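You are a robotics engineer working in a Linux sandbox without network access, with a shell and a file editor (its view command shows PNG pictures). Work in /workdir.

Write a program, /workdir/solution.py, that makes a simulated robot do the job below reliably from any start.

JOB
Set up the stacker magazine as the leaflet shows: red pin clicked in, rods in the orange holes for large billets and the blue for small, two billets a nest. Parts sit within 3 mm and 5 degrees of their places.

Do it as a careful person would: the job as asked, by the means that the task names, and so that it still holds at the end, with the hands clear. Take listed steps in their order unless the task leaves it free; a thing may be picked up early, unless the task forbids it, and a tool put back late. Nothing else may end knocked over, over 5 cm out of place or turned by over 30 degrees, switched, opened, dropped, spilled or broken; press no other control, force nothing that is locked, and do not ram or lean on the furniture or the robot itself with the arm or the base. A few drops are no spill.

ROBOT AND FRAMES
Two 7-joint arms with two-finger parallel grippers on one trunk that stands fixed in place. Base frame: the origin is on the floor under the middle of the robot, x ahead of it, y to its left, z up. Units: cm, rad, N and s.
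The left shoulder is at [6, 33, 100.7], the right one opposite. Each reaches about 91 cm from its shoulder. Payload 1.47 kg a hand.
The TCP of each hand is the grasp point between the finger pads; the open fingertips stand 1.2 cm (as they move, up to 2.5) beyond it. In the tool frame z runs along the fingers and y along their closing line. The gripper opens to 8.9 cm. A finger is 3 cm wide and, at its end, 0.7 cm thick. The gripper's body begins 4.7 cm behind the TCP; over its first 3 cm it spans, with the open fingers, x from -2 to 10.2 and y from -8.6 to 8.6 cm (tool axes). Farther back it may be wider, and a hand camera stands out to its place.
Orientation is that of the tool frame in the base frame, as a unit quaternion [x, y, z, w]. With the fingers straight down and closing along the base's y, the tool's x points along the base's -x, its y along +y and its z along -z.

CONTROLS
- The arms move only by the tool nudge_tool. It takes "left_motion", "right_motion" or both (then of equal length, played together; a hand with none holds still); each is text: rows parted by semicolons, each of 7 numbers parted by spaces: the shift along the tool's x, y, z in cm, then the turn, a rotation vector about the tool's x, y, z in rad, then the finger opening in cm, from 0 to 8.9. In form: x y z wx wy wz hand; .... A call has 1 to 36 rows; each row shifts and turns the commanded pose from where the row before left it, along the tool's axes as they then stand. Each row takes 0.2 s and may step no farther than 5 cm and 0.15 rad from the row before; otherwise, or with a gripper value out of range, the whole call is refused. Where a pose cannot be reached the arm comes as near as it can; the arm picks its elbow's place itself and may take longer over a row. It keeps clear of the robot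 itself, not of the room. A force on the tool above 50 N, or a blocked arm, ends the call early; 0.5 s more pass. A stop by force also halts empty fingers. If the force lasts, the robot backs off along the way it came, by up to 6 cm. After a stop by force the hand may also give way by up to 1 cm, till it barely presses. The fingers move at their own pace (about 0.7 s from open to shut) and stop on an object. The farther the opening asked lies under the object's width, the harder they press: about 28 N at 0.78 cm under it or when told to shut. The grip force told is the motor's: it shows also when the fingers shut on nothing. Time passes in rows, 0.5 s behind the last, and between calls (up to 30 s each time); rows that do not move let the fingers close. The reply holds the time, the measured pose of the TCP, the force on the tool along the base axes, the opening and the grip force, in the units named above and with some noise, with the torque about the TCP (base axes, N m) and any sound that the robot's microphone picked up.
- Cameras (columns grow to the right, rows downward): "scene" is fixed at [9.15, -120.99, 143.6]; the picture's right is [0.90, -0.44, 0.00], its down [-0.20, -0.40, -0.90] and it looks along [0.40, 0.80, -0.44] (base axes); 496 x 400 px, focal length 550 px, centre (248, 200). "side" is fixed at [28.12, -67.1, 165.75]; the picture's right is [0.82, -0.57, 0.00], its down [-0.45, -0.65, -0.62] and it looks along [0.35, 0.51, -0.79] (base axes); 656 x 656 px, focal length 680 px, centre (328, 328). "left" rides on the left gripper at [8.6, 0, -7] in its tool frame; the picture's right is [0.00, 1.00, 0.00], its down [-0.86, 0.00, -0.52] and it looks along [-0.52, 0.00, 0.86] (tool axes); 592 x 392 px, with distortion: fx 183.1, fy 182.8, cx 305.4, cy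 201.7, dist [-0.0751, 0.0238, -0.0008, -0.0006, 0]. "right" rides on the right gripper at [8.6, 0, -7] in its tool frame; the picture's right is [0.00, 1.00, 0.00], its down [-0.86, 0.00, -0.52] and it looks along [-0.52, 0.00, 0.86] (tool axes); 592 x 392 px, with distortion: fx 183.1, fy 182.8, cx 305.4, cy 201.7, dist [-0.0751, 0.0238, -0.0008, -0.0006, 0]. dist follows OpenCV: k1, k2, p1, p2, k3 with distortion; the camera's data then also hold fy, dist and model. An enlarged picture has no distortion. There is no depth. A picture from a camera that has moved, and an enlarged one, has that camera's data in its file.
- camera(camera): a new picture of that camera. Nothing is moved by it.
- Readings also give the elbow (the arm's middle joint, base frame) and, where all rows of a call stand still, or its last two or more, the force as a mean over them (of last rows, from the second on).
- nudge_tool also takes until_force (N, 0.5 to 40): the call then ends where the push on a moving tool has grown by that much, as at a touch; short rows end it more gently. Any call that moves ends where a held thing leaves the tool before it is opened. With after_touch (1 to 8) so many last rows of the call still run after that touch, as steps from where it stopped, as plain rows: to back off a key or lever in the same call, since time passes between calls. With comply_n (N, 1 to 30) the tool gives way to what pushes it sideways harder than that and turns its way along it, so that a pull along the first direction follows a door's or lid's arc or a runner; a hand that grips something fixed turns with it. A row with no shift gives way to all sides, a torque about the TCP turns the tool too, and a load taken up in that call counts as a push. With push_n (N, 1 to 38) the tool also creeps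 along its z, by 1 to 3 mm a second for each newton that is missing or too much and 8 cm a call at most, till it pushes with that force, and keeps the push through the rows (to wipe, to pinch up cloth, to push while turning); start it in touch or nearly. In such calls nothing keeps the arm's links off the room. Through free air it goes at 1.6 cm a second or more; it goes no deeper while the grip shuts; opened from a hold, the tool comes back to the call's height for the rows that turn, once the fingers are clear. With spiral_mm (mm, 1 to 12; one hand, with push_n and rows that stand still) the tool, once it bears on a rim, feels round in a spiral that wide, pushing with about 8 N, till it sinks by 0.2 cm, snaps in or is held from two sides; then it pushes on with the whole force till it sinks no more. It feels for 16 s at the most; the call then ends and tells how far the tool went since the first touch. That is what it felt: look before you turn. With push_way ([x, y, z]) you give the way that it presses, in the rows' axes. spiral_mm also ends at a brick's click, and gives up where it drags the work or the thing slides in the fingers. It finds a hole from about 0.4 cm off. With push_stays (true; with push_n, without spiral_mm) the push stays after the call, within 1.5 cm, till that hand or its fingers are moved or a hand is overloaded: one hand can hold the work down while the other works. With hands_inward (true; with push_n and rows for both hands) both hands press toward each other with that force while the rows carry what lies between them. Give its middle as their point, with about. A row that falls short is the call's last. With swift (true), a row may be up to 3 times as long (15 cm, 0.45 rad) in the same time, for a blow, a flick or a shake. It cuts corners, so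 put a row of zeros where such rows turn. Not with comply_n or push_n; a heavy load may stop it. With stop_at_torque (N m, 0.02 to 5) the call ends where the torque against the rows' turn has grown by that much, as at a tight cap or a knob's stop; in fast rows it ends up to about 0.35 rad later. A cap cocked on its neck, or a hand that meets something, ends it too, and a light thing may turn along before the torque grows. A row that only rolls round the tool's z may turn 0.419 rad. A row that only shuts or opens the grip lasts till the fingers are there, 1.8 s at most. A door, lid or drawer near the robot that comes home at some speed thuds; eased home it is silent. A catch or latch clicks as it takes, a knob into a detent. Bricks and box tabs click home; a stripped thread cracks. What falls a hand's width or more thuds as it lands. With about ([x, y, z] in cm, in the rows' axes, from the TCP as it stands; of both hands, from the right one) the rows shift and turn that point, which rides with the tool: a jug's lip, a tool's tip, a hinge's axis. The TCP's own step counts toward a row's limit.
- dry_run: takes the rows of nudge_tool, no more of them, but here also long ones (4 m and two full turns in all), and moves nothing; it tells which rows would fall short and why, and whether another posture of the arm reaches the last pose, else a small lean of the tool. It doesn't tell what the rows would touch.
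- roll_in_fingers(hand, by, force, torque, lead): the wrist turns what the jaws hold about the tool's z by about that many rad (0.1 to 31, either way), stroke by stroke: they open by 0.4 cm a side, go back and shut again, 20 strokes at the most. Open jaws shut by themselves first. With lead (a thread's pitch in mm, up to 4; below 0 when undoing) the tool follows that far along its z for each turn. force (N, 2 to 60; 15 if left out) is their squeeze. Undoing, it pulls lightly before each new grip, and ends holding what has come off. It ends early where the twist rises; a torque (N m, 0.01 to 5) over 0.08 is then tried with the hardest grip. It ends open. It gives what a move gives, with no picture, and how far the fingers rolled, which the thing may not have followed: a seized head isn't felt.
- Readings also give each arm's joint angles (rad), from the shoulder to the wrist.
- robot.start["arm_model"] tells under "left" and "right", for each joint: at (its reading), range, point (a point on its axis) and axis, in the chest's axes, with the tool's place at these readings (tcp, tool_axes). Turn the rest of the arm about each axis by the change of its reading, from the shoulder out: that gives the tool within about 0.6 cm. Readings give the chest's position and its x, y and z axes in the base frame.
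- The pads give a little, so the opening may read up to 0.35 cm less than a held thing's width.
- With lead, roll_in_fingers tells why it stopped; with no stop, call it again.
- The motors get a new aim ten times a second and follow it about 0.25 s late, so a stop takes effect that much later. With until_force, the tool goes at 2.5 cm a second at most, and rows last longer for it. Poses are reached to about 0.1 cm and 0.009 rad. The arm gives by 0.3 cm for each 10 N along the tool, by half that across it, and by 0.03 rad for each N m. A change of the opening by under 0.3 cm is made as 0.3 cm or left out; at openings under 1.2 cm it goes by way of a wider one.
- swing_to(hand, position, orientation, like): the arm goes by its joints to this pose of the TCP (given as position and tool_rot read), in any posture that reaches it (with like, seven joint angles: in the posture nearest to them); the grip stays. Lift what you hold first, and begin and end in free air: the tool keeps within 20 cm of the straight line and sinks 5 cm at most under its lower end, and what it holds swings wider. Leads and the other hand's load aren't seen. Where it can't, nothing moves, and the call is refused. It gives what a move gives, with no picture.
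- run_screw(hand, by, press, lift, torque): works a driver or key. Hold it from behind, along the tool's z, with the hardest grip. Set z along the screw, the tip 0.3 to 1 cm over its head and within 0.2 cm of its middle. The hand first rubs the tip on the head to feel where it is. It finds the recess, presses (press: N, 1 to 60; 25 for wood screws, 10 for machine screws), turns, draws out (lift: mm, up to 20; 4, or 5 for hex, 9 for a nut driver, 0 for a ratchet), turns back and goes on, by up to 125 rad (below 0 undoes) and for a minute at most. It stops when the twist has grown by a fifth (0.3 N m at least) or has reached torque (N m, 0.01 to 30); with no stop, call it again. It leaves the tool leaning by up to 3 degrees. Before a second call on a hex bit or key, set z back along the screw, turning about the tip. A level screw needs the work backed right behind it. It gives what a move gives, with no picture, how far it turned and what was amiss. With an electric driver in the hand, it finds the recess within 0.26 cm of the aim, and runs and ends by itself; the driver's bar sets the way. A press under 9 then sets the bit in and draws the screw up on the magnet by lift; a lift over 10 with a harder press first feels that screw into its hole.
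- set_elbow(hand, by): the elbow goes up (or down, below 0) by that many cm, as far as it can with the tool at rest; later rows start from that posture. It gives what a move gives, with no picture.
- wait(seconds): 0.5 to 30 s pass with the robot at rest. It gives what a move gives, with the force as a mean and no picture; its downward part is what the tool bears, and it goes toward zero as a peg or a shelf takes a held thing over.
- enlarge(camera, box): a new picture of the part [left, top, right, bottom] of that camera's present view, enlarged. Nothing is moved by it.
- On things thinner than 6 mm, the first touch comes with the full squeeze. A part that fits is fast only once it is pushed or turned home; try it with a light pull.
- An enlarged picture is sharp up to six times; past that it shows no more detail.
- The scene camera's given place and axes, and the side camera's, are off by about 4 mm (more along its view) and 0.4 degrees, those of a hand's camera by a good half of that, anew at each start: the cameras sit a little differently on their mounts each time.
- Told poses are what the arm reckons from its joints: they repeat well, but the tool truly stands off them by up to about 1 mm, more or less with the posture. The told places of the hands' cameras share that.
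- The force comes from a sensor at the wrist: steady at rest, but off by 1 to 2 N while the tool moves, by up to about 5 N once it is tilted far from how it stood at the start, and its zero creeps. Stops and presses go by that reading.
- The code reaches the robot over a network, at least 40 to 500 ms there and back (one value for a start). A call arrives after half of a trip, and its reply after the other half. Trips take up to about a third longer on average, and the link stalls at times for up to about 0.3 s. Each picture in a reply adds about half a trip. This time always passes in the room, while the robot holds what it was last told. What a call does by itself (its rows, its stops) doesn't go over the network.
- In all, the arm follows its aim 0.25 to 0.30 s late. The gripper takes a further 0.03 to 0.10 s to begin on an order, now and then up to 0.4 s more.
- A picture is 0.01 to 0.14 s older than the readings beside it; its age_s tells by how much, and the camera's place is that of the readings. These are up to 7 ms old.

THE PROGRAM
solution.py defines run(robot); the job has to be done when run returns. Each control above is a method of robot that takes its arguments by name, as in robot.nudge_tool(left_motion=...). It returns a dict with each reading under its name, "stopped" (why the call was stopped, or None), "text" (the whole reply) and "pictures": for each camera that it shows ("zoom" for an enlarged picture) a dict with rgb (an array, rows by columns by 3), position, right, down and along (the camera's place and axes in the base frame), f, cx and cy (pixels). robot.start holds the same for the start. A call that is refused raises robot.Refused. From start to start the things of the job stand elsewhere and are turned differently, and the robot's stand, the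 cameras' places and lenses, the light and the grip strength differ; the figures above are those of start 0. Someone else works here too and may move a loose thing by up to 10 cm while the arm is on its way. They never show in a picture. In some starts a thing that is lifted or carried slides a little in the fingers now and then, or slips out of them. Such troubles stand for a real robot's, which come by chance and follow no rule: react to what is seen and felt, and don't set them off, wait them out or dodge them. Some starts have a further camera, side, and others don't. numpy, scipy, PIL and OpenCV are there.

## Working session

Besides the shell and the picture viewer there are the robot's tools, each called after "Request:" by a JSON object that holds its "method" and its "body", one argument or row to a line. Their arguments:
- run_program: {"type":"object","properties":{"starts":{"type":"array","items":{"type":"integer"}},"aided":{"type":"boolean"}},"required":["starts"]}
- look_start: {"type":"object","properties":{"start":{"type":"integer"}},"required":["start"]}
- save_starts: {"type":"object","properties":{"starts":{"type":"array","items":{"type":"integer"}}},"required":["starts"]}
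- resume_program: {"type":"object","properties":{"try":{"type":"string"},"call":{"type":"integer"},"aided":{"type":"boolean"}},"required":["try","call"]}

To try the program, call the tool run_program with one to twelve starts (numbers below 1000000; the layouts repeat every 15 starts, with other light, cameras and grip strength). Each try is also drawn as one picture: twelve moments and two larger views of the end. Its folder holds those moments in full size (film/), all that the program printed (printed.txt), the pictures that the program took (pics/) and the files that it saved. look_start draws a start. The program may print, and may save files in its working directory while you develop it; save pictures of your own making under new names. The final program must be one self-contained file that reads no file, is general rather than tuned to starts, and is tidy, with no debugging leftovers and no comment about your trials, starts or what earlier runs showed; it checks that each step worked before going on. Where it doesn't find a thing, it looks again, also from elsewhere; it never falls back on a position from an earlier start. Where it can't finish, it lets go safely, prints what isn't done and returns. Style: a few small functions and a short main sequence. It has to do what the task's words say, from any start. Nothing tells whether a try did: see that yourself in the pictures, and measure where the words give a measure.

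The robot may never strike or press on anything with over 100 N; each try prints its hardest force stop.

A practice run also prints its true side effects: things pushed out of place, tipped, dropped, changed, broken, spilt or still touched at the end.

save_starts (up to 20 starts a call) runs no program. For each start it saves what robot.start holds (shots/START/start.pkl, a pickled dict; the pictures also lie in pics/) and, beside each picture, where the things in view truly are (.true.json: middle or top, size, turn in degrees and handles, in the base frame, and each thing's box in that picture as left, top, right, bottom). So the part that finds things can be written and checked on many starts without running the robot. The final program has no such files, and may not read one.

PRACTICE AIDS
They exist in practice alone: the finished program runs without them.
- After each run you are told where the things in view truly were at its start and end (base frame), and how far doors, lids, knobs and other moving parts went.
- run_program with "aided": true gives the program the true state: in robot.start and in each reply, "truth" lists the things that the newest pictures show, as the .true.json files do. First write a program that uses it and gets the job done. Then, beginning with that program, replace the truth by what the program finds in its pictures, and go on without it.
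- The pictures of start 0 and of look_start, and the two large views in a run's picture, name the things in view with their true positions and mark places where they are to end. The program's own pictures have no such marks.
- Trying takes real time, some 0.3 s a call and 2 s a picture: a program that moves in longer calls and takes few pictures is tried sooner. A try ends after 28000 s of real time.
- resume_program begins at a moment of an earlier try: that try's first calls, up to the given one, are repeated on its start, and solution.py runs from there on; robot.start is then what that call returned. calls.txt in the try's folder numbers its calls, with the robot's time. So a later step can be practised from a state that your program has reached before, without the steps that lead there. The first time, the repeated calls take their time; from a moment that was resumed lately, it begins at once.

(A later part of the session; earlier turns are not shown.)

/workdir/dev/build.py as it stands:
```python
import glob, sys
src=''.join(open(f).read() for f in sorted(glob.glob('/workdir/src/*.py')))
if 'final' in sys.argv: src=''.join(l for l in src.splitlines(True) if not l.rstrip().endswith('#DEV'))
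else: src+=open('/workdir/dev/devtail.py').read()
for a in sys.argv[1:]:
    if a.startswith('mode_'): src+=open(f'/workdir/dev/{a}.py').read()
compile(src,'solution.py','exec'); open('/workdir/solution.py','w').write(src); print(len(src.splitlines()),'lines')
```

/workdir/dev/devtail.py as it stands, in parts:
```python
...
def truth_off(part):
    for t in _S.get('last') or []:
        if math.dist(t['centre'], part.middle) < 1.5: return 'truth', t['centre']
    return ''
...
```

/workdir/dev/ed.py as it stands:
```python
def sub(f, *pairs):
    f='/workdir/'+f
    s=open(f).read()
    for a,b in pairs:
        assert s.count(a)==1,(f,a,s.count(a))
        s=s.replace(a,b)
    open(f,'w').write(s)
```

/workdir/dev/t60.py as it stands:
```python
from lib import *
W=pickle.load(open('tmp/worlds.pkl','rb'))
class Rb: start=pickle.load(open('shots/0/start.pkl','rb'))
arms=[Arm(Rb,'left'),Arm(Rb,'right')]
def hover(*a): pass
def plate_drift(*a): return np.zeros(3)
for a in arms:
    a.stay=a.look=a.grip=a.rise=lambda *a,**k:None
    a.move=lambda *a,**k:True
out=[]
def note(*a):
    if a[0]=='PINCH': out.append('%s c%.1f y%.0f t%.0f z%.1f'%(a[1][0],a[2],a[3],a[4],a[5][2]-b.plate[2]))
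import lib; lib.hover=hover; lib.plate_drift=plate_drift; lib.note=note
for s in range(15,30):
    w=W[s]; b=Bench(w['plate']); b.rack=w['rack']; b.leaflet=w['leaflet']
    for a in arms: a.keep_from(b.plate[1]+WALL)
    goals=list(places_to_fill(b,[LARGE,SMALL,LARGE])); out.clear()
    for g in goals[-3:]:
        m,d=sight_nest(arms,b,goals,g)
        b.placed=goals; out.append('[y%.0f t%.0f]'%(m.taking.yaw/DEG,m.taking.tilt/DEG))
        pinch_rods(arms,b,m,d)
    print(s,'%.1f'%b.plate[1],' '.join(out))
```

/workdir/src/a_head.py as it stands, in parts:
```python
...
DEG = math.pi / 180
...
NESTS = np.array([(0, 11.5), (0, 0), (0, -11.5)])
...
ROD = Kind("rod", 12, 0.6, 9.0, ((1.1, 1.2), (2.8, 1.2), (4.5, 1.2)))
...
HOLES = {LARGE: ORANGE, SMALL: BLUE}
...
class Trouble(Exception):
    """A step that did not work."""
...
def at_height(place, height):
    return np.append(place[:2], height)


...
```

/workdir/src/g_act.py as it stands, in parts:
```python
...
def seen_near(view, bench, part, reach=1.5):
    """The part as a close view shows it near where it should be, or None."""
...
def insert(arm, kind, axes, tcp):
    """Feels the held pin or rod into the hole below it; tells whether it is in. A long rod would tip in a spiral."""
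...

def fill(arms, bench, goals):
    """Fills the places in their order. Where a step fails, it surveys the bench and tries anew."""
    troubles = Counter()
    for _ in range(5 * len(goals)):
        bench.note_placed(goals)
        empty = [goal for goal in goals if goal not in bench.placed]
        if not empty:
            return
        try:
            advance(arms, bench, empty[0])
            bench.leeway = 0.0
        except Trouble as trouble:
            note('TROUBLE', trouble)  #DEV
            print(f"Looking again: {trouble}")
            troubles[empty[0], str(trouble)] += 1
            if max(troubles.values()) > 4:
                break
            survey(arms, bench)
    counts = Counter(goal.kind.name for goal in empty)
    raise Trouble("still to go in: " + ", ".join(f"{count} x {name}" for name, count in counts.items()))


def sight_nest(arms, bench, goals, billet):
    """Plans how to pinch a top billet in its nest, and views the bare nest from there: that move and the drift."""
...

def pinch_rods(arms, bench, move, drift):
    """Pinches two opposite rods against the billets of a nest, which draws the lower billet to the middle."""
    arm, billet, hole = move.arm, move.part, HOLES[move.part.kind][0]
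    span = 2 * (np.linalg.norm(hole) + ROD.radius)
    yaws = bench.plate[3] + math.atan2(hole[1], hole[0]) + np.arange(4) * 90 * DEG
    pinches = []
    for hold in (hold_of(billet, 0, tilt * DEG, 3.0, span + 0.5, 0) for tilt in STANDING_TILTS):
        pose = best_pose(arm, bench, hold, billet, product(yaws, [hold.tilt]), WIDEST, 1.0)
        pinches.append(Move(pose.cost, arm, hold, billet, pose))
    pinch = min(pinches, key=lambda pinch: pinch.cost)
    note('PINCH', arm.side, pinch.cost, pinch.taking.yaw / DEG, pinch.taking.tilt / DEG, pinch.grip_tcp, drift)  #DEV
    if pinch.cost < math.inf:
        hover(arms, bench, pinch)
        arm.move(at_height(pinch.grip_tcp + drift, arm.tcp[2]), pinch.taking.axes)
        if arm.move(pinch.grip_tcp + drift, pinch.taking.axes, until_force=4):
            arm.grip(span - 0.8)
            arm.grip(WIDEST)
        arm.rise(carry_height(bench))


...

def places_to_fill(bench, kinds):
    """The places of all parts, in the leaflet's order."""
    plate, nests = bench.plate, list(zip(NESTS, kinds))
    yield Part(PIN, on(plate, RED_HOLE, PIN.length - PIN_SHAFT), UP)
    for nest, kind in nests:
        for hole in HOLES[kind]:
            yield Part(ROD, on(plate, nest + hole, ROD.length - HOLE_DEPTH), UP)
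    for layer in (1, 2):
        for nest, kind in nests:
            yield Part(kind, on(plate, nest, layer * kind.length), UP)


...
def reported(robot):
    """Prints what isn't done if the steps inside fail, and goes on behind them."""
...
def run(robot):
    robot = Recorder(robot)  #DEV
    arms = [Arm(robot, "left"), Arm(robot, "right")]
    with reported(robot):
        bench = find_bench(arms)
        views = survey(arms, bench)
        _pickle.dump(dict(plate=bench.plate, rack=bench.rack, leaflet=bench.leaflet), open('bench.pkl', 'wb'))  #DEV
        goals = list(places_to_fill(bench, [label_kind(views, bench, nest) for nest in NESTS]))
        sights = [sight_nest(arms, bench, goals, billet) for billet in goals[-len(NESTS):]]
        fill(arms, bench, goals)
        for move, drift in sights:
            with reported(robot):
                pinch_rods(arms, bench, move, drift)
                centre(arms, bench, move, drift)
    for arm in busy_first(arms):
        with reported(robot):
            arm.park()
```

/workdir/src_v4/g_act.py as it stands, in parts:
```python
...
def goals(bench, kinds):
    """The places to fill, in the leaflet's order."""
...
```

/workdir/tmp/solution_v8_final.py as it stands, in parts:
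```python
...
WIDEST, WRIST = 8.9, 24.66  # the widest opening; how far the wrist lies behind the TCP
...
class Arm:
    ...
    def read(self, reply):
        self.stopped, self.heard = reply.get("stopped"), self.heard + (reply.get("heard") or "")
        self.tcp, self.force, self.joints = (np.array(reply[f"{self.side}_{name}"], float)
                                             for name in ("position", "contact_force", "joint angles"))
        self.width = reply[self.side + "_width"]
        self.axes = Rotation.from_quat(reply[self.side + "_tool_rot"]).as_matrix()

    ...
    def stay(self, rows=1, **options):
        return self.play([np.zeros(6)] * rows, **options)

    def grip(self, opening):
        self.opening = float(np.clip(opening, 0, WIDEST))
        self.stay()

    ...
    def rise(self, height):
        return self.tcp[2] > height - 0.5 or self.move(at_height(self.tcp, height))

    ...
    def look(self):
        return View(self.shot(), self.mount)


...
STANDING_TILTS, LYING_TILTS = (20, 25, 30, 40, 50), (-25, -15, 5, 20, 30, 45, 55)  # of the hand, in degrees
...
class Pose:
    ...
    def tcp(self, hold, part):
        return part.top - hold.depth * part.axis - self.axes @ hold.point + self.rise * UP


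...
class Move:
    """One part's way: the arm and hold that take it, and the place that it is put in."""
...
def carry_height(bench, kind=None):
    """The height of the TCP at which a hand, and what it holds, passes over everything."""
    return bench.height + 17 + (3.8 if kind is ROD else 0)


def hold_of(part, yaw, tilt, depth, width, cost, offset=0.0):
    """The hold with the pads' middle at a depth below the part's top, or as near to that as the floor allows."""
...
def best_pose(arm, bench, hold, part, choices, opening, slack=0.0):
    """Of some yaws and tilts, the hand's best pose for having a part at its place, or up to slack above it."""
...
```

Request:
{"method": "resume_program", "body": {
  "try": "032_start302",
  "call": 482,
  "aided": true
}}

```text
start 302: the program ran to its end; ended at 896 s after 32 calls; force stops 0; side effects: none; picture: runs/033_start302/film.png
truly, at the start (base frame, cm): guide rod middle [63.1, 33.6, 78.9], turned -90.0 degrees; guide rod middle [63.1, 29.0, 78.9], turned -90.0 degrees; guide rod middle [63.1, 24.4, 78.9], turned -90.0 degrees; guide rod middle [67.7, 33.6, 78.9], turned -90.0 degrees; guide rod middle [67.7, 29.0, 78.9], turned -90.0 degrees; guide rod middle [67.7, 24.4, 78.9], turned -90.0 degrees; guide rod middle [72.3, 33.6, 78.9], turned -90.0 degrees; guide rod middle [72.3, 29.0, 78.9], turned -90.0 degrees; guide rod middle [72.3, 24.4, 78.9], turned -90.0 degrees; guide rod middle [76.9, 33.6, 78.9], turned -90.0 degrees; guide rod middle [76.9, 29.0, 78.9], turned -90.0 degrees; guide rod middle [76.9, 24.4, 78.9], turned -90.0 degrees; large billet middle [55.2, -16.5, 76.0], turned 19.0 degrees; small billet middle [81.3, -24.1, 76.0], turned -168.0 degrees; large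 billet middle [83.8, -10.9, 76.0], turned 143.0 degrees; large billet middle [69.1, -46.4, 76.0], turned -138.0 degrees
truly, at the end (base frame, cm): guide rod middle [70.2, -5.3, 79.7], turned -82.0 degrees; guide rod middle [75.3, -15.0, 79.7], turned -124.0 degrees; guide rod middle [72.0, -18.4, 79.7], turned -123.0 degrees; guide rod middle [73.8, -5.3, 79.7], turned -85.0 degrees; guide rod middle [72.0, -11.7, 79.7], turned -125.0 degrees; guide rod middle [68.7, -15.0, 79.7], turned -119.0 degrees; guide rod middle [72.0, 11.3, 79.7], turned -98.0 degrees; guide rod middle [73.8, -1.7, 79.7], turned -112.0 degrees; guide rod middle [70.2, -1.8, 79.7], turned -81.0 degrees; guide rod middle [75.3, 7.9, 79.7], turned -105.0 degrees; guide rod middle [72.0, 4.6, 79.7], turned -102.0 degrees; guide rod middle [68.7, 8.0, 79.7], turned -105.0 degrees; large billet middle [72.1, -14.9, 79.2], turned 10.0 degrees; small billet middle [72.1, -3.4, 83.2], turned -151.0 degrees; large billet middle [71.9, -15.0, 83.2], turned -178.0 degrees; large billet middle [72.0, 7.9, 79.2], turned -80.0 degrees
```

```bash
cd /workdir; cat runs/033_start302/log.txt | cut -c1-1200
```

```text
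BEFORE [('guide', [70.2, -5.3, 79.7], 0), ('guide', [75.3, -15.0, 79.7], 0), ('guide', [72.0, -18.3, 79.7], 0), ('guide', [73.8, -5.3, 79.7], 0), ('guide', [72.0, -11.7, 79.7], 0), ('guide', [68.7, -15.0, 79.7], 0), ('guide', [72.0, 11.3, 79.7], 0), ('guide', [73.8, -1.7, 79.7], 0), ('guide', [70.2, -1.7, 79.7], 0), ('guide', [75.3, 7.9, 79.7], 0), ('guide', [72.0, 4.5, 79.7], 2), ('guide', [68.7, 8.0, 79.7], 0), ('large', [72.1, -14.9, 79.2], 0), ('small', [72.1, -3.5, 83.2], 0), ('large', [72.0, -15.0, 83.2], 0), ('large', [71.9, 7.7, 79.2], 0)]
['guide rod', 'guide rod', 'guide rod', 'guide rod', 'guide rod', 'guide rod', 'guide rod', 'guide rod', 'guide rod', 'guide rod', 'guide rod', 'guide rod', 'large billet', 'small billet', 'large billet', 'large billet']
PINCH right 4.58 0.0 40.0 [71.29  8.   83.48] [0. 0. 0.]
      #3 t836 r [ 43.3  -22.69 103.48] y-6 t8 w6.12/6.1 F [-0.  0.  0.] {'swing': 0.0} E-36
      #4 t837 r [ 52.62 -12.4   99.38] y-9 t19 w6.12/6.1 F [0. 0. 0.] {'swing': 0.07} E-31
      #5 t839 r [71.28  8.04 91.01] y-0 t40 w6.12/6.1 F [ 0. -0.  1.] {'swing': 0.01} E-17
      #6 t840 r [71.29  8.02 91.02] y0 t40 w8.89/8.9 F [ 0. -0.  1.]  E-17
      #7 t842 r [71.31  7.95 91.  ] y0 t40 w8.89/8.9 F [ 0. -0.  1.]  E-16
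      #8 t846 r [71.26  8.02 83.49] y-0 t40 w8.89/8.9 F [ 0. -0.  1.] {'until_force': 4} E-15
      #9 t852 r [71.23  8.02 83.54] y-0 t40 w7.53/7.1 F [ 1. -2.  3.]  E-15 HELD [-2.21  0.14  3.81] tilt 0
      #10 t853 r [71.21  8.01 83.4 ] y-0 t40 w8.89/8.9 F [ 0. -1.  1.]  E-15
      #11 t854 r [71.25  8.04 91.1 ] y-0 t40 w8.89/8.9 F [ 0. -0.  1.]  E-16
      #12 shot right
HAND [('guide', [72.0, 11.3, 79.7], 0), ('guide', [75.3, 7.9, 79.7], 0), ('guide', [72.0, 4.6, 79.7], 0), ('guide', [68.7, 8.0, 79.7], 0), ('large', [72.0, 7.9, 79.2], 0)]
PINCH right 4.55 45.0 30.0 [71.61 -3.89 83.85] [0. 0. 0.]
      #13 t857 r [71.43  2.07 91.01] y21 t29 w8.89/8.9 F [0. 0. 0.] {'swing': 0.01} E-21
      #14 t859 r [71.55 -3.9  90.94] y45 t30 w8.89/8.9 F [-0.  0.  1.] {'swing': 0.01} E-27
      #15 t860 r [71.73 -3.88 90.97] y45 t30 w8.89/8.9 F [-0.  0.  1.]  E-27
      #16 t864 r [71.57 -3.89 83.86] y45 t30 w8.89/8.9 F [-0.  0.  1.] {'until_force': 4} E-26
      #17 t870 r [71.56 -3.89 83.84] y45 t30 w5.97/5.5 F [-0.  0.  1.]  E-26 HELD [-3.77  0.03  2.6 ] tilt 0 HELD [0.31 0.04 0.92] tilt 0
      #18 t872 r [71.56 -3.89 83.84] y45 t30 w8.89/8.9 F [-0.  0.  1.]  E-26
      #19 t873 r [71.58 -3.87 91.1 ] y45 t30 w8.89/8.9 F [-1.  0.  1.]  E-27
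      #20 shot right
HAND [('guide', [70.2, -5.3, 79.7], 0), ('guide', [73.8, -5.3, 79.7], 0), ('guide', [73.8, -1.7, 79.7], 0), ('guide', [70.2, -1.8, 79.7], 0), ('small', [72.1, -3.4, 83.2], 0)]
PINCH right 4.48 -0.0 40.0 [ 71.29 -15.    83.48] [0. 0. 0.]
      #21 t876 r [ 71.33 -15.07  91.05] y0 t40 w8.89/8.9 F [ 0. -0.  0.] {'swing': 0.02} E-25
      #22 t877 r [ 71.22 -14.98  91.  ] y-0 t40 w8.89/8.9 F [-0. -0.  1.]  E-25
      #23 t881 r [ 71.36 -14.97  83.49] y0 t40 w8.89/8.9 F [ 0. -0.  1.] {'until_force': 4} E-22
      #24 t887 r [ 71.37 -14.99  83.51] y0 t40 w7.57/7.1 F [ 0. -0.  1.]  E-22 HELD [-2.22 -0.07  3.77] tilt 0 HELD [0.28 0.01 0.64] tilt 0
      #25 t888 r [ 71.37 -14.99  83.51] y0 t40 w8.89/8.9 F [ 0. -0.  1.]  E-22
      #26 t890 r [ 71.36 -14.9   91.04] y0 t40 w8.89/8.9 F [ 0. -1.  1.]  E-25
      #27 shot right
HAND [('guide', [75.3, -15.0, 79.7], 0), ('guide', [72.0, -18.4, 79.7], 0), ('guide', [72.0, -11.7, 79.7], 0), ('guide', [68.7, -15.0, 79.7], 0), ('large', [72.1, -14.9, 79.2], 0), ('large', [71.9, -15.0, 83.2], 0)]
      #28 t892 r [ 71.32 -14.94  94.71] y0 t40 w8.89/8.9 F [ 0. -0.  1.]  E-26
      #29 t894 r [ 52.67 -24.01 101.16] y-7 t20 w8.89/8.9 F [ 0. -1.  0.] {'swing': 0.01} E-34
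      #30 t895 r [ 33.98 -33.1  107.74] y0 t0 w8.89/8.9 F [-1.  1. -0.] {'swing': 0.01} E-33
AFTER [('guide', [70.2, -5.3, 79.7], 0), ('guide', [75.3, -15.0, 79.7], 0), ('guide', [72.0, -18.4, 79.7], 0), ('guide', [73.8, -5.3, 79.7], 0), ('guide', [72.0, -11.7, 79.7], 0), ('guide', [68.7, -15.0, 79.7], 0), ('guide', [72.0, 11.3, 79.7], 0), ('guide', [73.8, -1.7, 79.7], 0), ('guide', [70.2, -1.8, 79.7], 0), ('guide', [75.3, 7.9, 79.7], 0), ('guide', [72.0, 4.6, 79.7], 0), ('guide', [68.7, 8.0, 79.7], 0), ('large', [72.1, -14.9, 79.2], 0), ('small', [72.1, -3.4, 83.2], 0), ('large', [71.9, -15.0, 83.2], 0), ('large', [72.0, 7.9, 79.2], 0)]
```

```bash
cd /workdir; python - <<'E'
import sys,re; sys.path.insert(0,'dev')
from ed import sub
s=open('src/g_act.py').read()
a=s.index('def pinch_rods'); b=s.index('def places_to_fill')
s=s[:a]+'''def pinch_rods(arms, bench, arm, billet, drift):
    """Pinches two opposite rods against a billet that is too deep in its nest to be gripped, which centres it."""
    hole, pinches = HOLES[billet.kind][0], []
    span = 2 * (np.linalg.norm(hole) + ROD.radius)
    yaws = bench.plate[3] + math.atan2(hole[1], hole[0]) + np.arange(4) * 90 * DEG
    for hold in (hold_of(billet, 0, tilt * DEG, -0.5, span + 0.5, 0) for tilt in STANDING_TILTS):
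        pose = best_pose(arm, bench, hold, billet, product(yaws, [hold.tilt]), WIDEST, 1.5)
        pinches.append(Move(pose.cost, arm, hold, billet, pose))
    pinch = min(pinches, key=lambda pinch: pinch.cost)
    note('PINCH', arm.side, pinch.cost, pinch.taking.yaw / DEG, pinch.taking.tilt / DEG, pinch.grip_tcp, drift)  #DEV
    if pinch.cost == math.inf:
        raise Trouble(f"a {billet.kind.name} cannot be centred in its nest")
    hover(arms, bench, pinch)
    arm.move(at_height(pinch.grip_tcp + drift, arm.tcp[2]), pinch.taking.axes)
    if arm.move(pinch.grip_tcp + drift, pinch.taking.axes, until_force=4):
        arm.grip(span - 0.9)
        arm.grip(WIDEST)


def shift_back(move, drift, offset):
    """Grips a top billet that is off its place, and shifts it there."""
    arm = move.arm
    arm.opening = move.hold.loose
    if arm.move(move.grip_tcp + drift + offset, move.taking.axes, until_force=6):
        arm.grip(move.hold.width - 0.4)
        arm.move(arm.tcp - offset, until_force=10)
        arm.grip(move.hold.loose)


def centre(arms, bench, billet, move, drift):
    """Sees to it that a billet, which the rods leave some play, sits in the middle of its nest."""
    arm, on_top = move.arm, billet is move.part
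    for allowed in (0.12, 0.12, 0.15, 0.2, 0.27) if on_top else (0.2, 0.23, 0.27):
        hover(arms, bench, move)
        arm.stay()
        seen = seen_near(arm.look(), bench, billet, 0.8)
        if seen is None:
            break
        offset = seen.top - billet.top - drift
        note('CENTRE', billet.kind.name, 'top' if on_top else 'lower', offset, 'drift', drift, truth_off(billet))  #DEV
        if np.linalg.norm(offset) < allowed:
            return
        if on_top:
            shift_back(move, drift, offset)
        else:
            pinch_rods(arms, bench, arm, billet, drift)
        arm.rise(carry_height(bench))
    raise Trouble(f"a {billet.kind.name} does not sit in the middle of its nest")


'''+s[b:]
open('src/g_act.py','w').write(s)
sub('src/g_act.py',
('''def fill(arms, bench, goals):
    """Fills the places in their order. Where a step fails, it surveys the bench and tries anew."""''',
'''def fill(arms, bench, goals, last):
    """Fills the places in their order, up to the last. Where a step fails, it surveys the bench and tries anew."""'''),
('''        if not empty:
            return
''','''        if not empty or goals.index(empty[0]) > goals.index(last):
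            return
'''),
('''        sights = [sight_nest(arms, bench, goals, billet) for billet in goals[-len(NESTS):]]
        fill(arms, bench, goals)
        for move, drift in sights:
            with reported(robot):
                pinch_rods(arms, bench, move, drift)
                centre(arms, bench, move, drift)
''','''        lower, upper = goals[-2 * len(NESTS):-len(NESTS)], goals[-len(NESTS):]
        sights = [sight_nest(arms, bench, goals, billet) for billet in upper]
        for layer in (lower, upper):
            fill(arms, bench, goals, layer[-1])
            for billet, sight in zip(layer, sights):
                with reported(robot):
                    centre(arms, bench, billet, *sight)
'''))
E
sed -i 's/b.placed=goals; out.append/b.placed=goals[:-3]; out.append/; s/pinch_rods(arms,b,m,d)/pinch_rods(arms,b,m.arm,goals[goals.index(g)-3],d)/' dev/t60.py; python dev/t60.py; sed -n 120,205p src/b_vision.py
```

```text
15 -8.5 [y45 t30] r c4.6 y0 t40 z5.3 [y0 t50] r c4.6 y45 t30 z5.5 [y45 t30] r c4.5 y0 t40 z5.3
16 -8.4 [y45 t30] r c4.6 y0 t40 z5.3 [y0 t50] r c4.6 y45 t30 z5.5 [y45 t30] r c4.5 y0 t40 z5.3
17 -3.5 [y45 t30] r c4.6 y0 t40 z5.3 [y0 t50] r c4.6 y45 t30 z5.5 [y45 t30] r c4.5 y0 t40 z5.3
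18 -8.5 [y45 t30] r c4.6 y0 t40 z5.3 [y0 t50] r c4.6 y45 t30 z5.5 [y45 t30] r c4.5 y0 t40 z5.3
19 -8.5 [y45 t30] r c4.6 y0 t40 z5.3 [y0 t50] r c4.6 y45 t30 z5.5 [y45 t30] r c4.5 y0 t40 z5.3
20 -3.5 [y45 t30] r c4.6 y0 t40 z5.3 [y0 t50] r c4.6 y45 t30 z5.5 [y45 t30] r c4.5 y0 t40 z5.3
21 -3.6 [y45 t30] r c4.6 y-0 t40 z5.3 [y-0 t50] r c4.6 y45 t30 z5.5 [y45 t30] r c4.5 y-0 t40 z5.3
22 11.4 [y-45 t30] l c4.5 y0 t40 z5.3 [y0 t50] l c4.6 y-45 t30 z5.5 [y-45 t30] l c4.5 y0 t40 z5.3
23 -18.6 [y-45 t30] l c4.6 y0 t40 z5.3 [y0 t50] r c4.6 y45 t30 z5.5 [y45 t30] r c4.5 y0 t40 z5.3
24 -8.7 [y45 t30] r c4.6 y-0 t40 z5.3 [y-0 t50] r c4.6 y45 t30 z5.5 [y45 t30] r c4.5 y-0 t40 z5.3
25 -8.6 [y45 t30] r c4.6 y0 t40 z5.3 [y0 t50] r c4.6 y45 t30 z5.5 [y45 t30] r c4.5 y0 t40 z5.3
26 -8.5 [y45 t30] r c4.6 y0 t40 z5.3 [y0 t50] r c4.6 y45 t30 z5.5 [y45 t30] r c4.5 y0 t40 z5.3
27 1.5 [y-45 t30] l c4.5 y0 t40 z5.3 [y0 t50] l c4.5 y-45 t30 z5.5 [y-45 t30] l c4.6 y0 t40 z5.3
28 -13.6 [y-45 t30] l c4.5 y0 t40 z5.3 [y0 t50] r c4.6 y45 t30 z5.5 [y45 t30] r c4.5 y0 t40 z5.3
29 -3.5 [y45 t30] r c4.6 y-0 t40 z5.3 [y-0 t50] r c4.6 y45 t30 z5.5 [y45 t30] r c4.5 y-0 t40 z5.3
    centre, seen_radius, share = fit_circle(view, places[peak(score)], radius)
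    good = score.max() > 0.3 and share > 0.55 and -0.04 - radius / 25 < seen_radius - radius < 0.13
    note('   circle', guess, 'off', (centre - guess)[:2], 'r %.3f of %.2f score %.2f share %.2f' % (seen_radius, radius, score.max(), share), good)  #DEV
    return centre if good else None


def outline_scores(view, kind, ends):
    """How clearly cylinders, each given by two ends, stand out in grey from what is round them; NaN if out of view."""
    middle, axis = ends.mean(1, keepdims=True), unit(np.diff(ends, axis=1))
    sight = unit(middle - view.origin)
    side = unit(np.cross(axis, sight))
    lengthways = np.cross(sight, side)
    bulge = np.cross(axis, side) * np.sign(np.sum(axis * sight, -1, keepdims=True))
    spine = middle + axis * kind.length * np.linspace(-0.43, 0.43, 8)[:, None]
    rim = axis * kind.length / 2 + kind.radius * heading(np.radians([55, 90, 125]))[:, :2] @ np.hstack([side, bulge])
    border = np.hstack([spine + kind.radius * side, spine - kind.radius * side, middle + rim, middle - rim])
    outward = np.repeat(np.hstack([side, -side, lengthways, -lengthways]), [8, 8, 3, 3], 1)
    outer, inner, core = (tones(view.colours(border + depth * outward)) for depth in (0.17, -0.17, -0.5))
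    contrast, tint = np.sum((outer - inner) ** 2, -1), np.sum(core[..., 1:] ** 2, -1)
    shares = np.add.reduceat(contrast / (contrast + 0.02) / (1 + 16 * tint ** 2), [0, 8, 16, 19], 1) / [8, 8, 3, 3]
    return np.prod(shares ** [0.35, 0.35, 0.15, 0.15], 1)


def best_ends(views, kind, pairs):
    """Of some pairs of ends, the one whose four clearest views bear it out best: that score and the pair."""
    scores = np.sort(np.nan_to_num([outline_scores(view, kind, pairs) for view in views]), 0)[-4:].mean(0)
    return scores.max(), pairs[scores.argmax()]


def fit_ends(views, kind, ends, freedom):
    """Shifts the ends of a cylinder, by less and less and as freely as given for each axis, for the best fit."""
    shifts = np.random.default_rng(0).normal(size=(6, 500, 2, 3)) * np.linspace(0, 1, 500)[:, None, None] * freedom
    for size, shift in zip(np.geomspace(0.4, 0.06, len(shifts)), shifts):
        score, ends = best_ends(views, kind, ends + size * shift)
    return score, ends


def bars_in(view, kind, height):
    """The ends of what looks like lying cylinders in a view: pairs of parallel edges of the right length."""
    step, half = 0.12 + kind.radius / 20, kind.length / 2
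    places, near, scores = grid(at_height(view.origin, height), (26, 40), step), grid(0, half + 2, step), []
    for angle, edges in edge_maps(view, places, step, 36):
        along, across = np.abs(near @ heading(angle + 90 * DEG)), near @ heading(angle)
        line = np.exp(-(across / step) ** 2) * np.sign(half - along) * (along < half + 2)
        side = cv2.filter2D(edges, -1, line / line[line > 0].sum())
        scores.append(np.minimum(*(shifted(side, way * kind.radius / step * heading(angle)) for way in (1, -1))))
    for _, cell in peaks(np.max(scores, 0), places, 0.25, 1.5)[:15]:
        axis = heading((np.argmax([score[cell] for score in scores]) * 5 + 90) * DEG)
        yield places[cell] + np.outer((-half, half), axis)


def ring_sightings(view, plate):
    """The plate's rings that this view shows clearly, as (point on the plate, where it is seen)."""
    found = []
    for point, warmth in RINGS:
        places = grid(on(plate, point), 2.7, 0.03)
        score = warmth * ring_map(view, places, 0.03)[40:-40, 40:-40]
        if score.max() > 0.75:
            found.append((point, places[40:-40, 40:-40][peak(score)]))
    return found


def plate_drift(view, plate, place):
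    """How far from their reckoned places the view shows the rings that are nearest to a place."""
    nearest = sorted(ring_sightings(view, plate), key=lambda sighting: apart(sighting[1], place))[:8]
    drifts = [at - on(plate, point) for point, at in nearest if apart(at, place) < 16]
    return np.median(drifts, 0) if len(drifts) > 2 else np.zeros(3)


def calibrate(shots, mount, plate):
    """Fits a camera's mounting error and the plate's pose to the rings in some of its pictures."""
    sightings = [(shot, ring_sightings(View(shot, mount), plate)) for shot in shots]
    sightings = [(shot, [point for point, _ in found], View(shot, mount).pixels(np.array([at for _, at in found])))
                 for shot, found in sightings if len(found) > 5]
    if len(sightings) < 3:
        raise Trouble("too few of the plate's rings were seen")

    def misfit(p):
        errors = [View(shot, p[:6]).pixels(np.array([on(p[6:], point) for point in points])) - pixels
                  for shot, points, pixels in sightings]
        return np.concatenate([*map(np.ravel, errors), p[:3] / 0.3, p[3:6] / 0.005])

    fit = least_squares(misfit, np.concatenate([mount, plate]), loss="soft_l1", f_scale=0.7)
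    note('calibrate', fit.x, [len(s[1]) for s in sightings], np.sqrt(np.mean(fit.fun[:-6]**2)))  #DEV
    return fit.x[:6], fit.x[6:]
```

```bash
cd /workdir; python dev/build.py; sed -i 's/if on_top else (0.2, 0.23, 0.27)/if on_top else (0.0, 0.23, 0.27)/' solution.py; grep -n "if on_top else" solution.py
```

```text
1497 lines
1389:    for allowed in (0.12, 0.12, 0.15, 0.2, 0.27) if on_top else (0.0, 0.23, 0.27):
1396:        note('CENTRE', billet.kind.name, 'top' if on_top else 'lower', offset, 'drift', drift, truth_off(billet))  #DEV
```

Request:
{"method": "run_program", "body": {
  "starts": [302,226,305,307],
  "aided": true
}}

```text
start 302: the program ran to its end; ended at 942 s after 541 calls; force stops 0; side effects: none; picture: runs/034_start302/film.png
truly, at the start (base frame, cm): guide rod middle [63.1, 33.6, 78.9], turned -90.0 degrees; guide rod middle [63.1, 29.0, 78.9], turned -90.0 degrees; guide rod middle [63.1, 24.4, 78.9], turned -90.0 degrees; guide rod middle [67.7, 33.6, 78.9], turned -90.0 degrees; guide rod middle [67.7, 29.0, 78.9], turned -90.0 degrees; guide rod middle [67.7, 24.4, 78.9], turned -90.0 degrees; guide rod middle [72.3, 33.6, 78.9], turned -90.0 degrees; guide rod middle [72.3, 29.0, 78.9], turned -90.0 degrees; guide rod middle [72.3, 24.4, 78.9], turned -90.0 degrees; guide rod middle [76.9, 33.6, 78.9], turned -90.0 degrees; guide rod middle [76.9, 29.0, 78.9], turned -90.0 degrees; guide rod middle [76.9, 24.4, 78.9], turned -90.0 degrees; large billet middle [55.2, -16.5, 76.0], turned 19.0 degrees; small billet middle [81.3, -24.1, 76.0], turned -168.0 degrees; large billet middle [83.8, -10.9, 76.0], turned 143.0 degrees; large billet middle [69.1, -46.4, 76.0], turned -138.0 degrees
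truly, at the end (base frame, cm): guide rod middle [70.2, -5.3, 79.7], turned -83.0 degrees; guide rod middle [75.3, -15.0, 79.7], turned -120.0 degrees; guide rod middle [72.0, -18.4, 79.7], turned -122.0 degrees; guide rod middle [73.8, -5.3, 79.7], turned -80.0 degrees; guide rod middle [72.0, -11.7, 79.7], turned -123.0 degrees; guide rod middle [68.7, -15.0, 79.7], turned -122.0 degrees; guide rod middle [72.0, 11.3, 79.7], turned -96.0 degrees; guide rod middle [73.8, -1.7, 79.7], turned -112.0 degrees; guide rod middle [70.2, -1.7, 79.7], turned -79.0 degrees; guide rod middle [75.3, 8.0, 79.7], turned -105.0 degrees; guide rod middle [72.0, 4.6, 79.7], turned -101.0 degrees; guide rod middle [68.7, 8.0, 79.7], turned -103.0 degrees; large billet middle [71.8, -15.1, 79.2], turned 15.0 degrees; small billet middle [71.9, -3.5, 83.2], turned -152.0 degrees; large billet middle [72.0, -15.1, 83.2], turned -179.0 degrees; large billet middle [71.9, 8.0, 79.2], turned -76.0 degrees
Looking again: a pin has been moved
Looking again: a large billet was lost in lifting

start 226: the program ran to its end; ended at 966 s after 533 calls; force stops 0; side effects: none; picture: runs/034_start226/film.png
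truly, at the start (base frame, cm): guide rod middle [63.1, 28.6, 78.9], turned -90.0 degrees; guide rod middle [63.1, 24.0, 78.9], turned -90.0 degrees; guide rod middle [63.1, 19.4, 78.9], turned -90.0 degrees; guide rod middle [67.7, 28.6, 78.9], turned -90.0 degrees; guide rod middle [67.7, 24.0, 78.9], turned -90.0 degrees; guide rod middle [67.7, 19.4, 78.9], turned -90.0 degrees; guide rod middle [72.3, 28.6, 78.9], turned -90.0 degrees; guide rod middle [72.3, 24.0, 78.9], turned -90.0 degrees; guide rod middle [72.3, 19.4, 78.9], turned -90.0 degrees; guide rod middle [76.9, 28.6, 78.9], turned -90.0 degrees; guide rod middle [76.9, 24.0, 78.9], turned -90.0 degrees; guide rod middle [76.9, 19.4, 78.9], turned -90.0 degrees; large billet middle [83.4, -45.8, 76.0], turned 48.0 degrees; small billet middle [72.1, -52.2, 76.0], turned 49.0 degrees; large billet middle [55.2, -19.1, 76.0], turned -25.0 degrees; large billet middle [69.0, -42.0, 76.0], turned -150.0 degrees
truly, at the end (base frame, cm): guide rod middle [73.8, -10.3, 79.7], turned -84.0 degrees; guide rod middle [75.3, -20.0, 79.7], turned -120.0 degrees; guide rod middle [72.0, -23.4, 79.7], turned -125.0 degrees; guide rod middle [73.8, -6.8, 79.7], turned -111.0 degrees; guide rod middle [72.0, -16.7, 79.7], turned -89.0 degrees; guide rod middle [68.7, -20.0, 79.7], turned -113.0 degrees; guide rod middle [72.0, 6.3, 79.7], turned -101.0 degrees; guide rod middle [70.2, -6.8, 79.7], turned -79.0 degrees; guide rod middle [70.2, -10.3, 79.7], turned -82.0 degrees; guide rod middle [75.3, 3.0, 79.7], turned -105.0 degrees; guide rod middle [72.0, -0.4, 79.7], turned -115.0 degrees; guide rod middle [68.6, 3.0, 79.7], turned -105.0 degrees; large billet middle [72.0, -20.0, 83.2], turned 101.0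 degrees; small billet middle [71.9, -8.6, 79.2], turned 55.0 degrees; large billet middle [72.2, -20.1, 79.2], turned 11.0 degrees; large billet middle [72.0, 2.9, 79.2], turned -103.0 degrees

start 305: the program ran to its end; ended at 838 s after 527 calls; force stops 0; side effects: none; picture: runs/034_start305/film.png
truly, at the start (base frame, cm): guide rod middle [63.1, 33.6, 78.9], turned -90.0 degrees; guide rod middle [63.1, 29.0, 78.9], turned -90.0 degrees; guide rod middle [63.1, 24.4, 78.9], turned -90.0 degrees; guide rod middle [67.7, 33.6, 78.9], turned -90.0 degrees; guide rod middle [67.7, 29.0, 78.9], turned -90.0 degrees; guide rod middle [67.7, 24.4, 78.9], turned -90.0 degrees; guide rod middle [72.3, 33.6, 78.9], turned -90.0 degrees; guide rod middle [72.3, 29.0, 78.9], turned -90.0 degrees; guide rod middle [72.3, 24.4, 78.9], turned -90.0 degrees; guide rod middle [76.9, 33.6, 78.9], turned -90.0 degrees; guide rod middle [76.9, 29.0, 78.9], turned -90.0 degrees; guide rod middle [76.9, 24.4, 78.9], turned -90.0 degrees; large billet middle [69.2, -43.9, 76.0], turned -52.0 degrees; small billet middle [58.2, -37.0, 76.0], turned -14.0 degrees; large billet middle [58.7, -18.6, 76.0], turned -57.0 degrees; large billet middle [84.1, -29.2, 76.0], turned -123.0 degrees
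truly, at the end (base frame, cm): guide rod middle [70.2, -1.7, 79.7], turned -79.0 degrees; guide rod middle [75.3, -15.1, 79.7], turned -120.0 degrees; guide rod middle [72.0, -18.4, 79.7], turned -119.0 degrees; guide rod middle [73.8, -5.3, 79.7], turned -85.0 degrees; guide rod middle [72.0, -11.7, 79.7], turned -124.0 degrees; guide rod middle [68.6, -15.0, 79.7], turned -121.0 degrees; guide rod middle [72.0, 4.6, 79.7], turned -102.0 degrees; guide rod middle [73.8, -1.8, 79.7], turned -112.0 degrees; guide rod middle [70.2, -5.3, 79.7], turned -83.0 degrees; guide rod middle [75.3, 7.9, 79.7], turned -105.0 degrees; guide rod middle [72.0, 11.3, 79.7], turned -100.0 degrees; guide rod middle [68.7, 8.0, 79.7], turned -103.0 degrees; large billet middle [71.8, -15.1, 79.2], turned 3.0 degrees; small billet middle [71.8, -3.6, 83.2], turned -10.0 degrees; large billet middle [71.8, 7.9, 79.2], turned -31.0 degrees; large billet middle [71.9, 7.9, 83.2], turned -79.0 degrees

start 307: the program ran to its end; ended at 974 s after 523 calls; force stops 0; side effects: none; picture: runs/034_start307/film.png
truly, at the start (base frame, cm): guide rod middle [63.1, 48.6, 78.9], turned -90.0 degrees; guide rod middle [63.1, 44.0, 78.9], turned -90.0 degrees; guide rod middle [63.1, 39.4, 78.9], turned -90.0 degrees; guide rod middle [67.7, 48.6, 78.9], turned -90.0 degrees; guide rod middle [67.7, 44.0, 78.9], turned -90.0 degrees; guide rod middle [67.7, 39.4, 78.9], turned -90.0 degrees; guide rod middle [72.3, 48.6, 78.9], turned -90.0 degrees; guide rod middle [72.3, 44.0, 78.9], turned -90.0 degrees; guide rod middle [72.3, 39.4, 78.9], turned -90.0 degrees; guide rod middle [76.9, 48.6, 78.9], turned -90.0 degrees; guide rod middle [76.9, 44.0, 78.9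], turned -90.0 degrees; guide rod middle [76.9, 39.4, 78.9], turned -90.0 degrees; large billet middle [79.2, -39.2, 76.0], turned 87.0 degrees; small billet middle [63.2, -22.8, 76.0], turned 29.0 degrees; large billet middle [68.0, -13.9, 76.0], turned -47.0 degrees; large billet middle [54.9, 12.4, 76.0], turned -15.0 degrees
truly, at the end (base frame, cm): guide rod middle [70.2, 13.3, 79.7], turned -83.0 degrees; guide rod middle [72.0, 3.3, 79.7], turned -103.0 degrees; guide rod middle [68.7, 0.0, 79.7], turned -128.0 degrees; guide rod middle [68.7, 23.0, 79.7], turned -90.0 degrees; guide rod middle [70.2, 9.7, 79.7], turned -80.0 degrees; guide rod middle [72.0, -3.3, 79.7], turned -126.0 degrees; guide rod middle [72.0, 26.3, 79.7], turned -96.0 degrees; guide rod middle [73.8, 9.7, 79.7], turned -82.0 degrees; guide rod middle [75.3, 0.0, 79.7], turned -120.0 degrees; guide rod middle [75.3, 23.0, 79.7], turned -90.0 degrees; guide rod middle [72.0, 19.7, 79.7], turned -102.0 degrees; guide rod middle [73.8, 13.3, 79.7], turned -119.0 degrees; large billet middle [71.9, -0.1, 83.2], turned 141.0 degrees; small billet middle [72.0, 11.5, 79.2], turned 80.0 degrees; large billet middle [72.2, 0.0, 79.2], turned -13.0 degrees; large billet middle [72.0, 23.0, 79.2], turned -35.0 degrees
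```

```bash
cd /workdir; for s in 302 226 305 307; do echo == $s; grep -E "CENTRE|PINCH|TROUBLE|NOT DONE" runs/034_start$s/log.txt | cut -c1-150; done
```

```text
== 302
TROUBLE a pin has been moved
TROUBLE a large billet was lost in lifting
CENTRE large billet lower [-0.1  -0.01  0.  ] drift [ 0.   -0.03  0.  ] ('truth', [71.9, 7.9, 79.2])
PINCH right 4.58 -0.07 40.0 [71.29  8.   82.69] [ 0.   -0.03  0.  ]
CENTRE large billet lower [-0.09  0.03  0.  ] drift [ 0.   -0.03  0.  ] ('truth', [71.9, 8.0, 79.2])
CENTRE small billet lower [-0.12 -0.03  0.  ] drift [-0.03 -0.03  0.  ] 
PINCH right 4.55 44.93 30.0 [71.6  -3.89 82.8 ] [-0.03 -0.03  0.  ]
CENTRE small billet lower [-0.13 -0.11  0.  ] drift [-0.03 -0.03  0.  ] 
CENTRE large billet lower [-0.11 -0.15  0.  ] drift [ 0.03 -0.03  0.  ] ('truth', [71.8, -15.2, 79.2])
PINCH right 4.48 -0.07 40.0 [ 71.27 -15.    82.69] [ 0.03 -0.03  0.  ]
CENTRE large billet lower [-0.13  0.02  0.  ] drift [ 0.03 -0.03  0.  ] ('truth', [71.8, -15.1, 79.2])
CENTRE large billet top [0.14 0.09 0.  ] drift [ 0.   -0.03  0.  ] 
CENTRE large billet top [0.02 0.04 0.  ] drift [ 0.   -0.03  0.  ] 
CENTRE small billet top [-0.07  0.06  0.  ] drift [-0.03 -0.03  0.  ] ('truth', [71.9, -3.5, 83.2])
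CENTRE large billet top [ 0.06 -0.    0.  ] drift [ 0.03 -0.03  0.  ] ('truth', [72.0, -15.1, 83.2])
== 226
CENTRE large billet lower [0.   0.03 0.  ] drift [-0.03 -0.07  0.  ] ('truth', [71.9, 3.0, 79.2])
PINCH right 4.55 -0.08 40.0 [71.36  2.98 82.55] [-0.03 -0.07  0.  ]
CENTRE large billet lower [0.   0.04 0.  ] drift [-0.03 -0.07  0.  ] ('truth', [72.0, 2.9, 79.2])
CENTRE small billet lower [ 0.04 -0.15  0.  ] drift [ 0.   -0.06  0.  ] ('truth', [72.1, -8.7, 79.2])
PINCH right 4.57 44.92 30.0 [71.66 -8.91 82.66] [ 0.   -0.06  0.  ]
CENTRE small billet lower [-0.08 -0.11  0.  ] drift [ 0.   -0.06  0.  ] ('truth', [71.9, -8.6, 79.2])
CENTRE large billet lower [ 0.21 -0.15  0.  ] drift [-0.03 -0.06  0.  ] ('truth', [72.2, -20.2, 79.2])
PINCH right 4.47 -0.08 40.0 [ 71.33 -20.02  82.55] [-0.03 -0.06  0.  ]
CENTRE large billet lower [0.24 0.02 0.  ] drift [-0.03 -0.06  0.  ] ('truth', [72.2, -20.0, 79.2])
PINCH right 4.47 -0.08 40.0 [ 71.33 -20.02  82.55] [-0.03 -0.06  0.  ]
CENTRE large billet lower [ 0.22 -0.01  0.  ] drift [-0.03 -0.06  0.  ] ('truth', [72.2, -20.1, 79.2])
CENTRE large billet top [ 0.17 -0.08  0.  ] drift [-0.03 -0.07  0.  ] 
CENTRE large billet top [0.04 0.02 0.  ] drift [-0.03 -0.07  0.  ] 
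CENTRE small billet top [-0.15  0.27  0.  ] drift [ 0.   -0.06  0.  ] 
CENTRE small billet top [ 0.04 -0.03  0.  ] drift [ 0.   -0.06  0.  ] 
CENTRE large billet top [0.05 0.04 0.  ] drift [-0.03 -0.06  0.  ] ('truth', [72.0, -20.0, 83.2])
== 305
CENTRE large billet lower [-0.14 -0.05  0.  ] drift [ 0.03 -0.06  0.  ] ('truth', [71.9, 7.9, 79.2])
PINCH right 4.58 -0.07 40.0 [71.26  7.98 82.51] [ 0.03 -0.06  0.  ]
CENTRE large billet lower [-0.15  0.04  0.  ] drift [ 0.03 -0.06  0.  ] ('truth', [71.8, 7.9, 79.2])
CENTRE small billet lower [-0.   -0.11  0.  ] drift [ 0.   -0.04  0.  ] 
PINCH right 4.55 44.93 30.0 [71.56 -3.91 82.62] [ 0.   -0.04  0.  ]
CENTRE small billet lower [-0.03 -0.12  0.  ] drift [ 0.   -0.04  0.  ] 
CENTRE large billet lower [-0.07 -0.06  0.  ] drift [ 0.   -0.06  0.  ] ('truth', [71.8, -15.2, 79.2])
PINCH right 4.48 -0.07 40.0 [ 71.23 -15.02  82.51] [ 0.   -0.06  0.  ]
CENTRE large billet lower [-0.07  0.05  0.  ] drift [ 0.   -0.06  0.  ] ('truth', [71.8, -15.1, 79.2])
CENTRE large billet top [-0.13  0.16  0.  ] drift [ 0.03 -0.06  0.  ] ('truth', [71.8, 8.0, 83.2])
CENTRE large billet top [-0.    0.01  0.  ] drift [ 0.03 -0.06  0.  ] ('truth', [71.9, 7.9, 83.2])
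CENTRE small billet top [0.11 0.36 0.  ] drift [ 0.   -0.04  0.  ] ('truth', [72.0, -3.2, 83.2])
CENTRE small billet top [-0.07 -0.05  0.  ] drift [ 0.   -0.04  0.  ] ('truth', [71.8, -3.6, 83.2])
CENTRE large billet top [0.01 0.04 0.  ] drift [ 0.   -0.06  0.  ] 
== 307
CENTRE large billet lower [-0.02 -0.03  0.  ] drift [0. 0. 0.] ('truth', [72.0, 23.0, 79.2])
PINCH left 4.46 -0.09 40.0 [71.28 23.   82.58] [0. 0. 0.]
CENTRE large billet lower [-0.04 -0.05  0.  ] drift [0. 0. 0.] ('truth', [72.0, 23.0, 79.2])
CENTRE small billet lower [-0.08 -0.04  0.  ] drift [-0.03  0.    0.  ] ('truth', [71.9, 11.5, 79.2])
PINCH left 4.59 -45.09 30.0 [71.58 11.89 82.69] [-0.03  0.    0.  ]
CENTRE small billet lower [-0.04  0.    0.  ] drift [-0.03  0.    0.  ] ('truth', [72.0, 11.5, 79.2])
CENTRE large billet lower [ 0.17 -0.15  0.  ] drift [0.09 0.01 0.  ] ('truth', [72.2, -0.2, 79.2])
PINCH right 4.54 -0.09 40.0 [71.24  0.   82.58] [0.09 0.01 0.  ]
CENTRE large billet lower [0.18 0.06 0.  ] drift [0.09 0.01 0.  ] ('truth', [72.2, 0.0, 79.2])
CENTRE large billet top [-0.04 -0.11  0.  ] drift [0. 0. 0.] 
CENTRE small billet top [0.16 0.01 0.  ] drift [-0.03  0.    0.  ] 
CENTRE small billet top [ 0.01 -0.03  0.  ] drift [-0.03  0.    0.  ] 
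CENTRE large billet top [-0.09 -0.04  0.  ] drift [0.09 0.01 0.  ] ('truth', [71.9, -0.1, 83.2])
```

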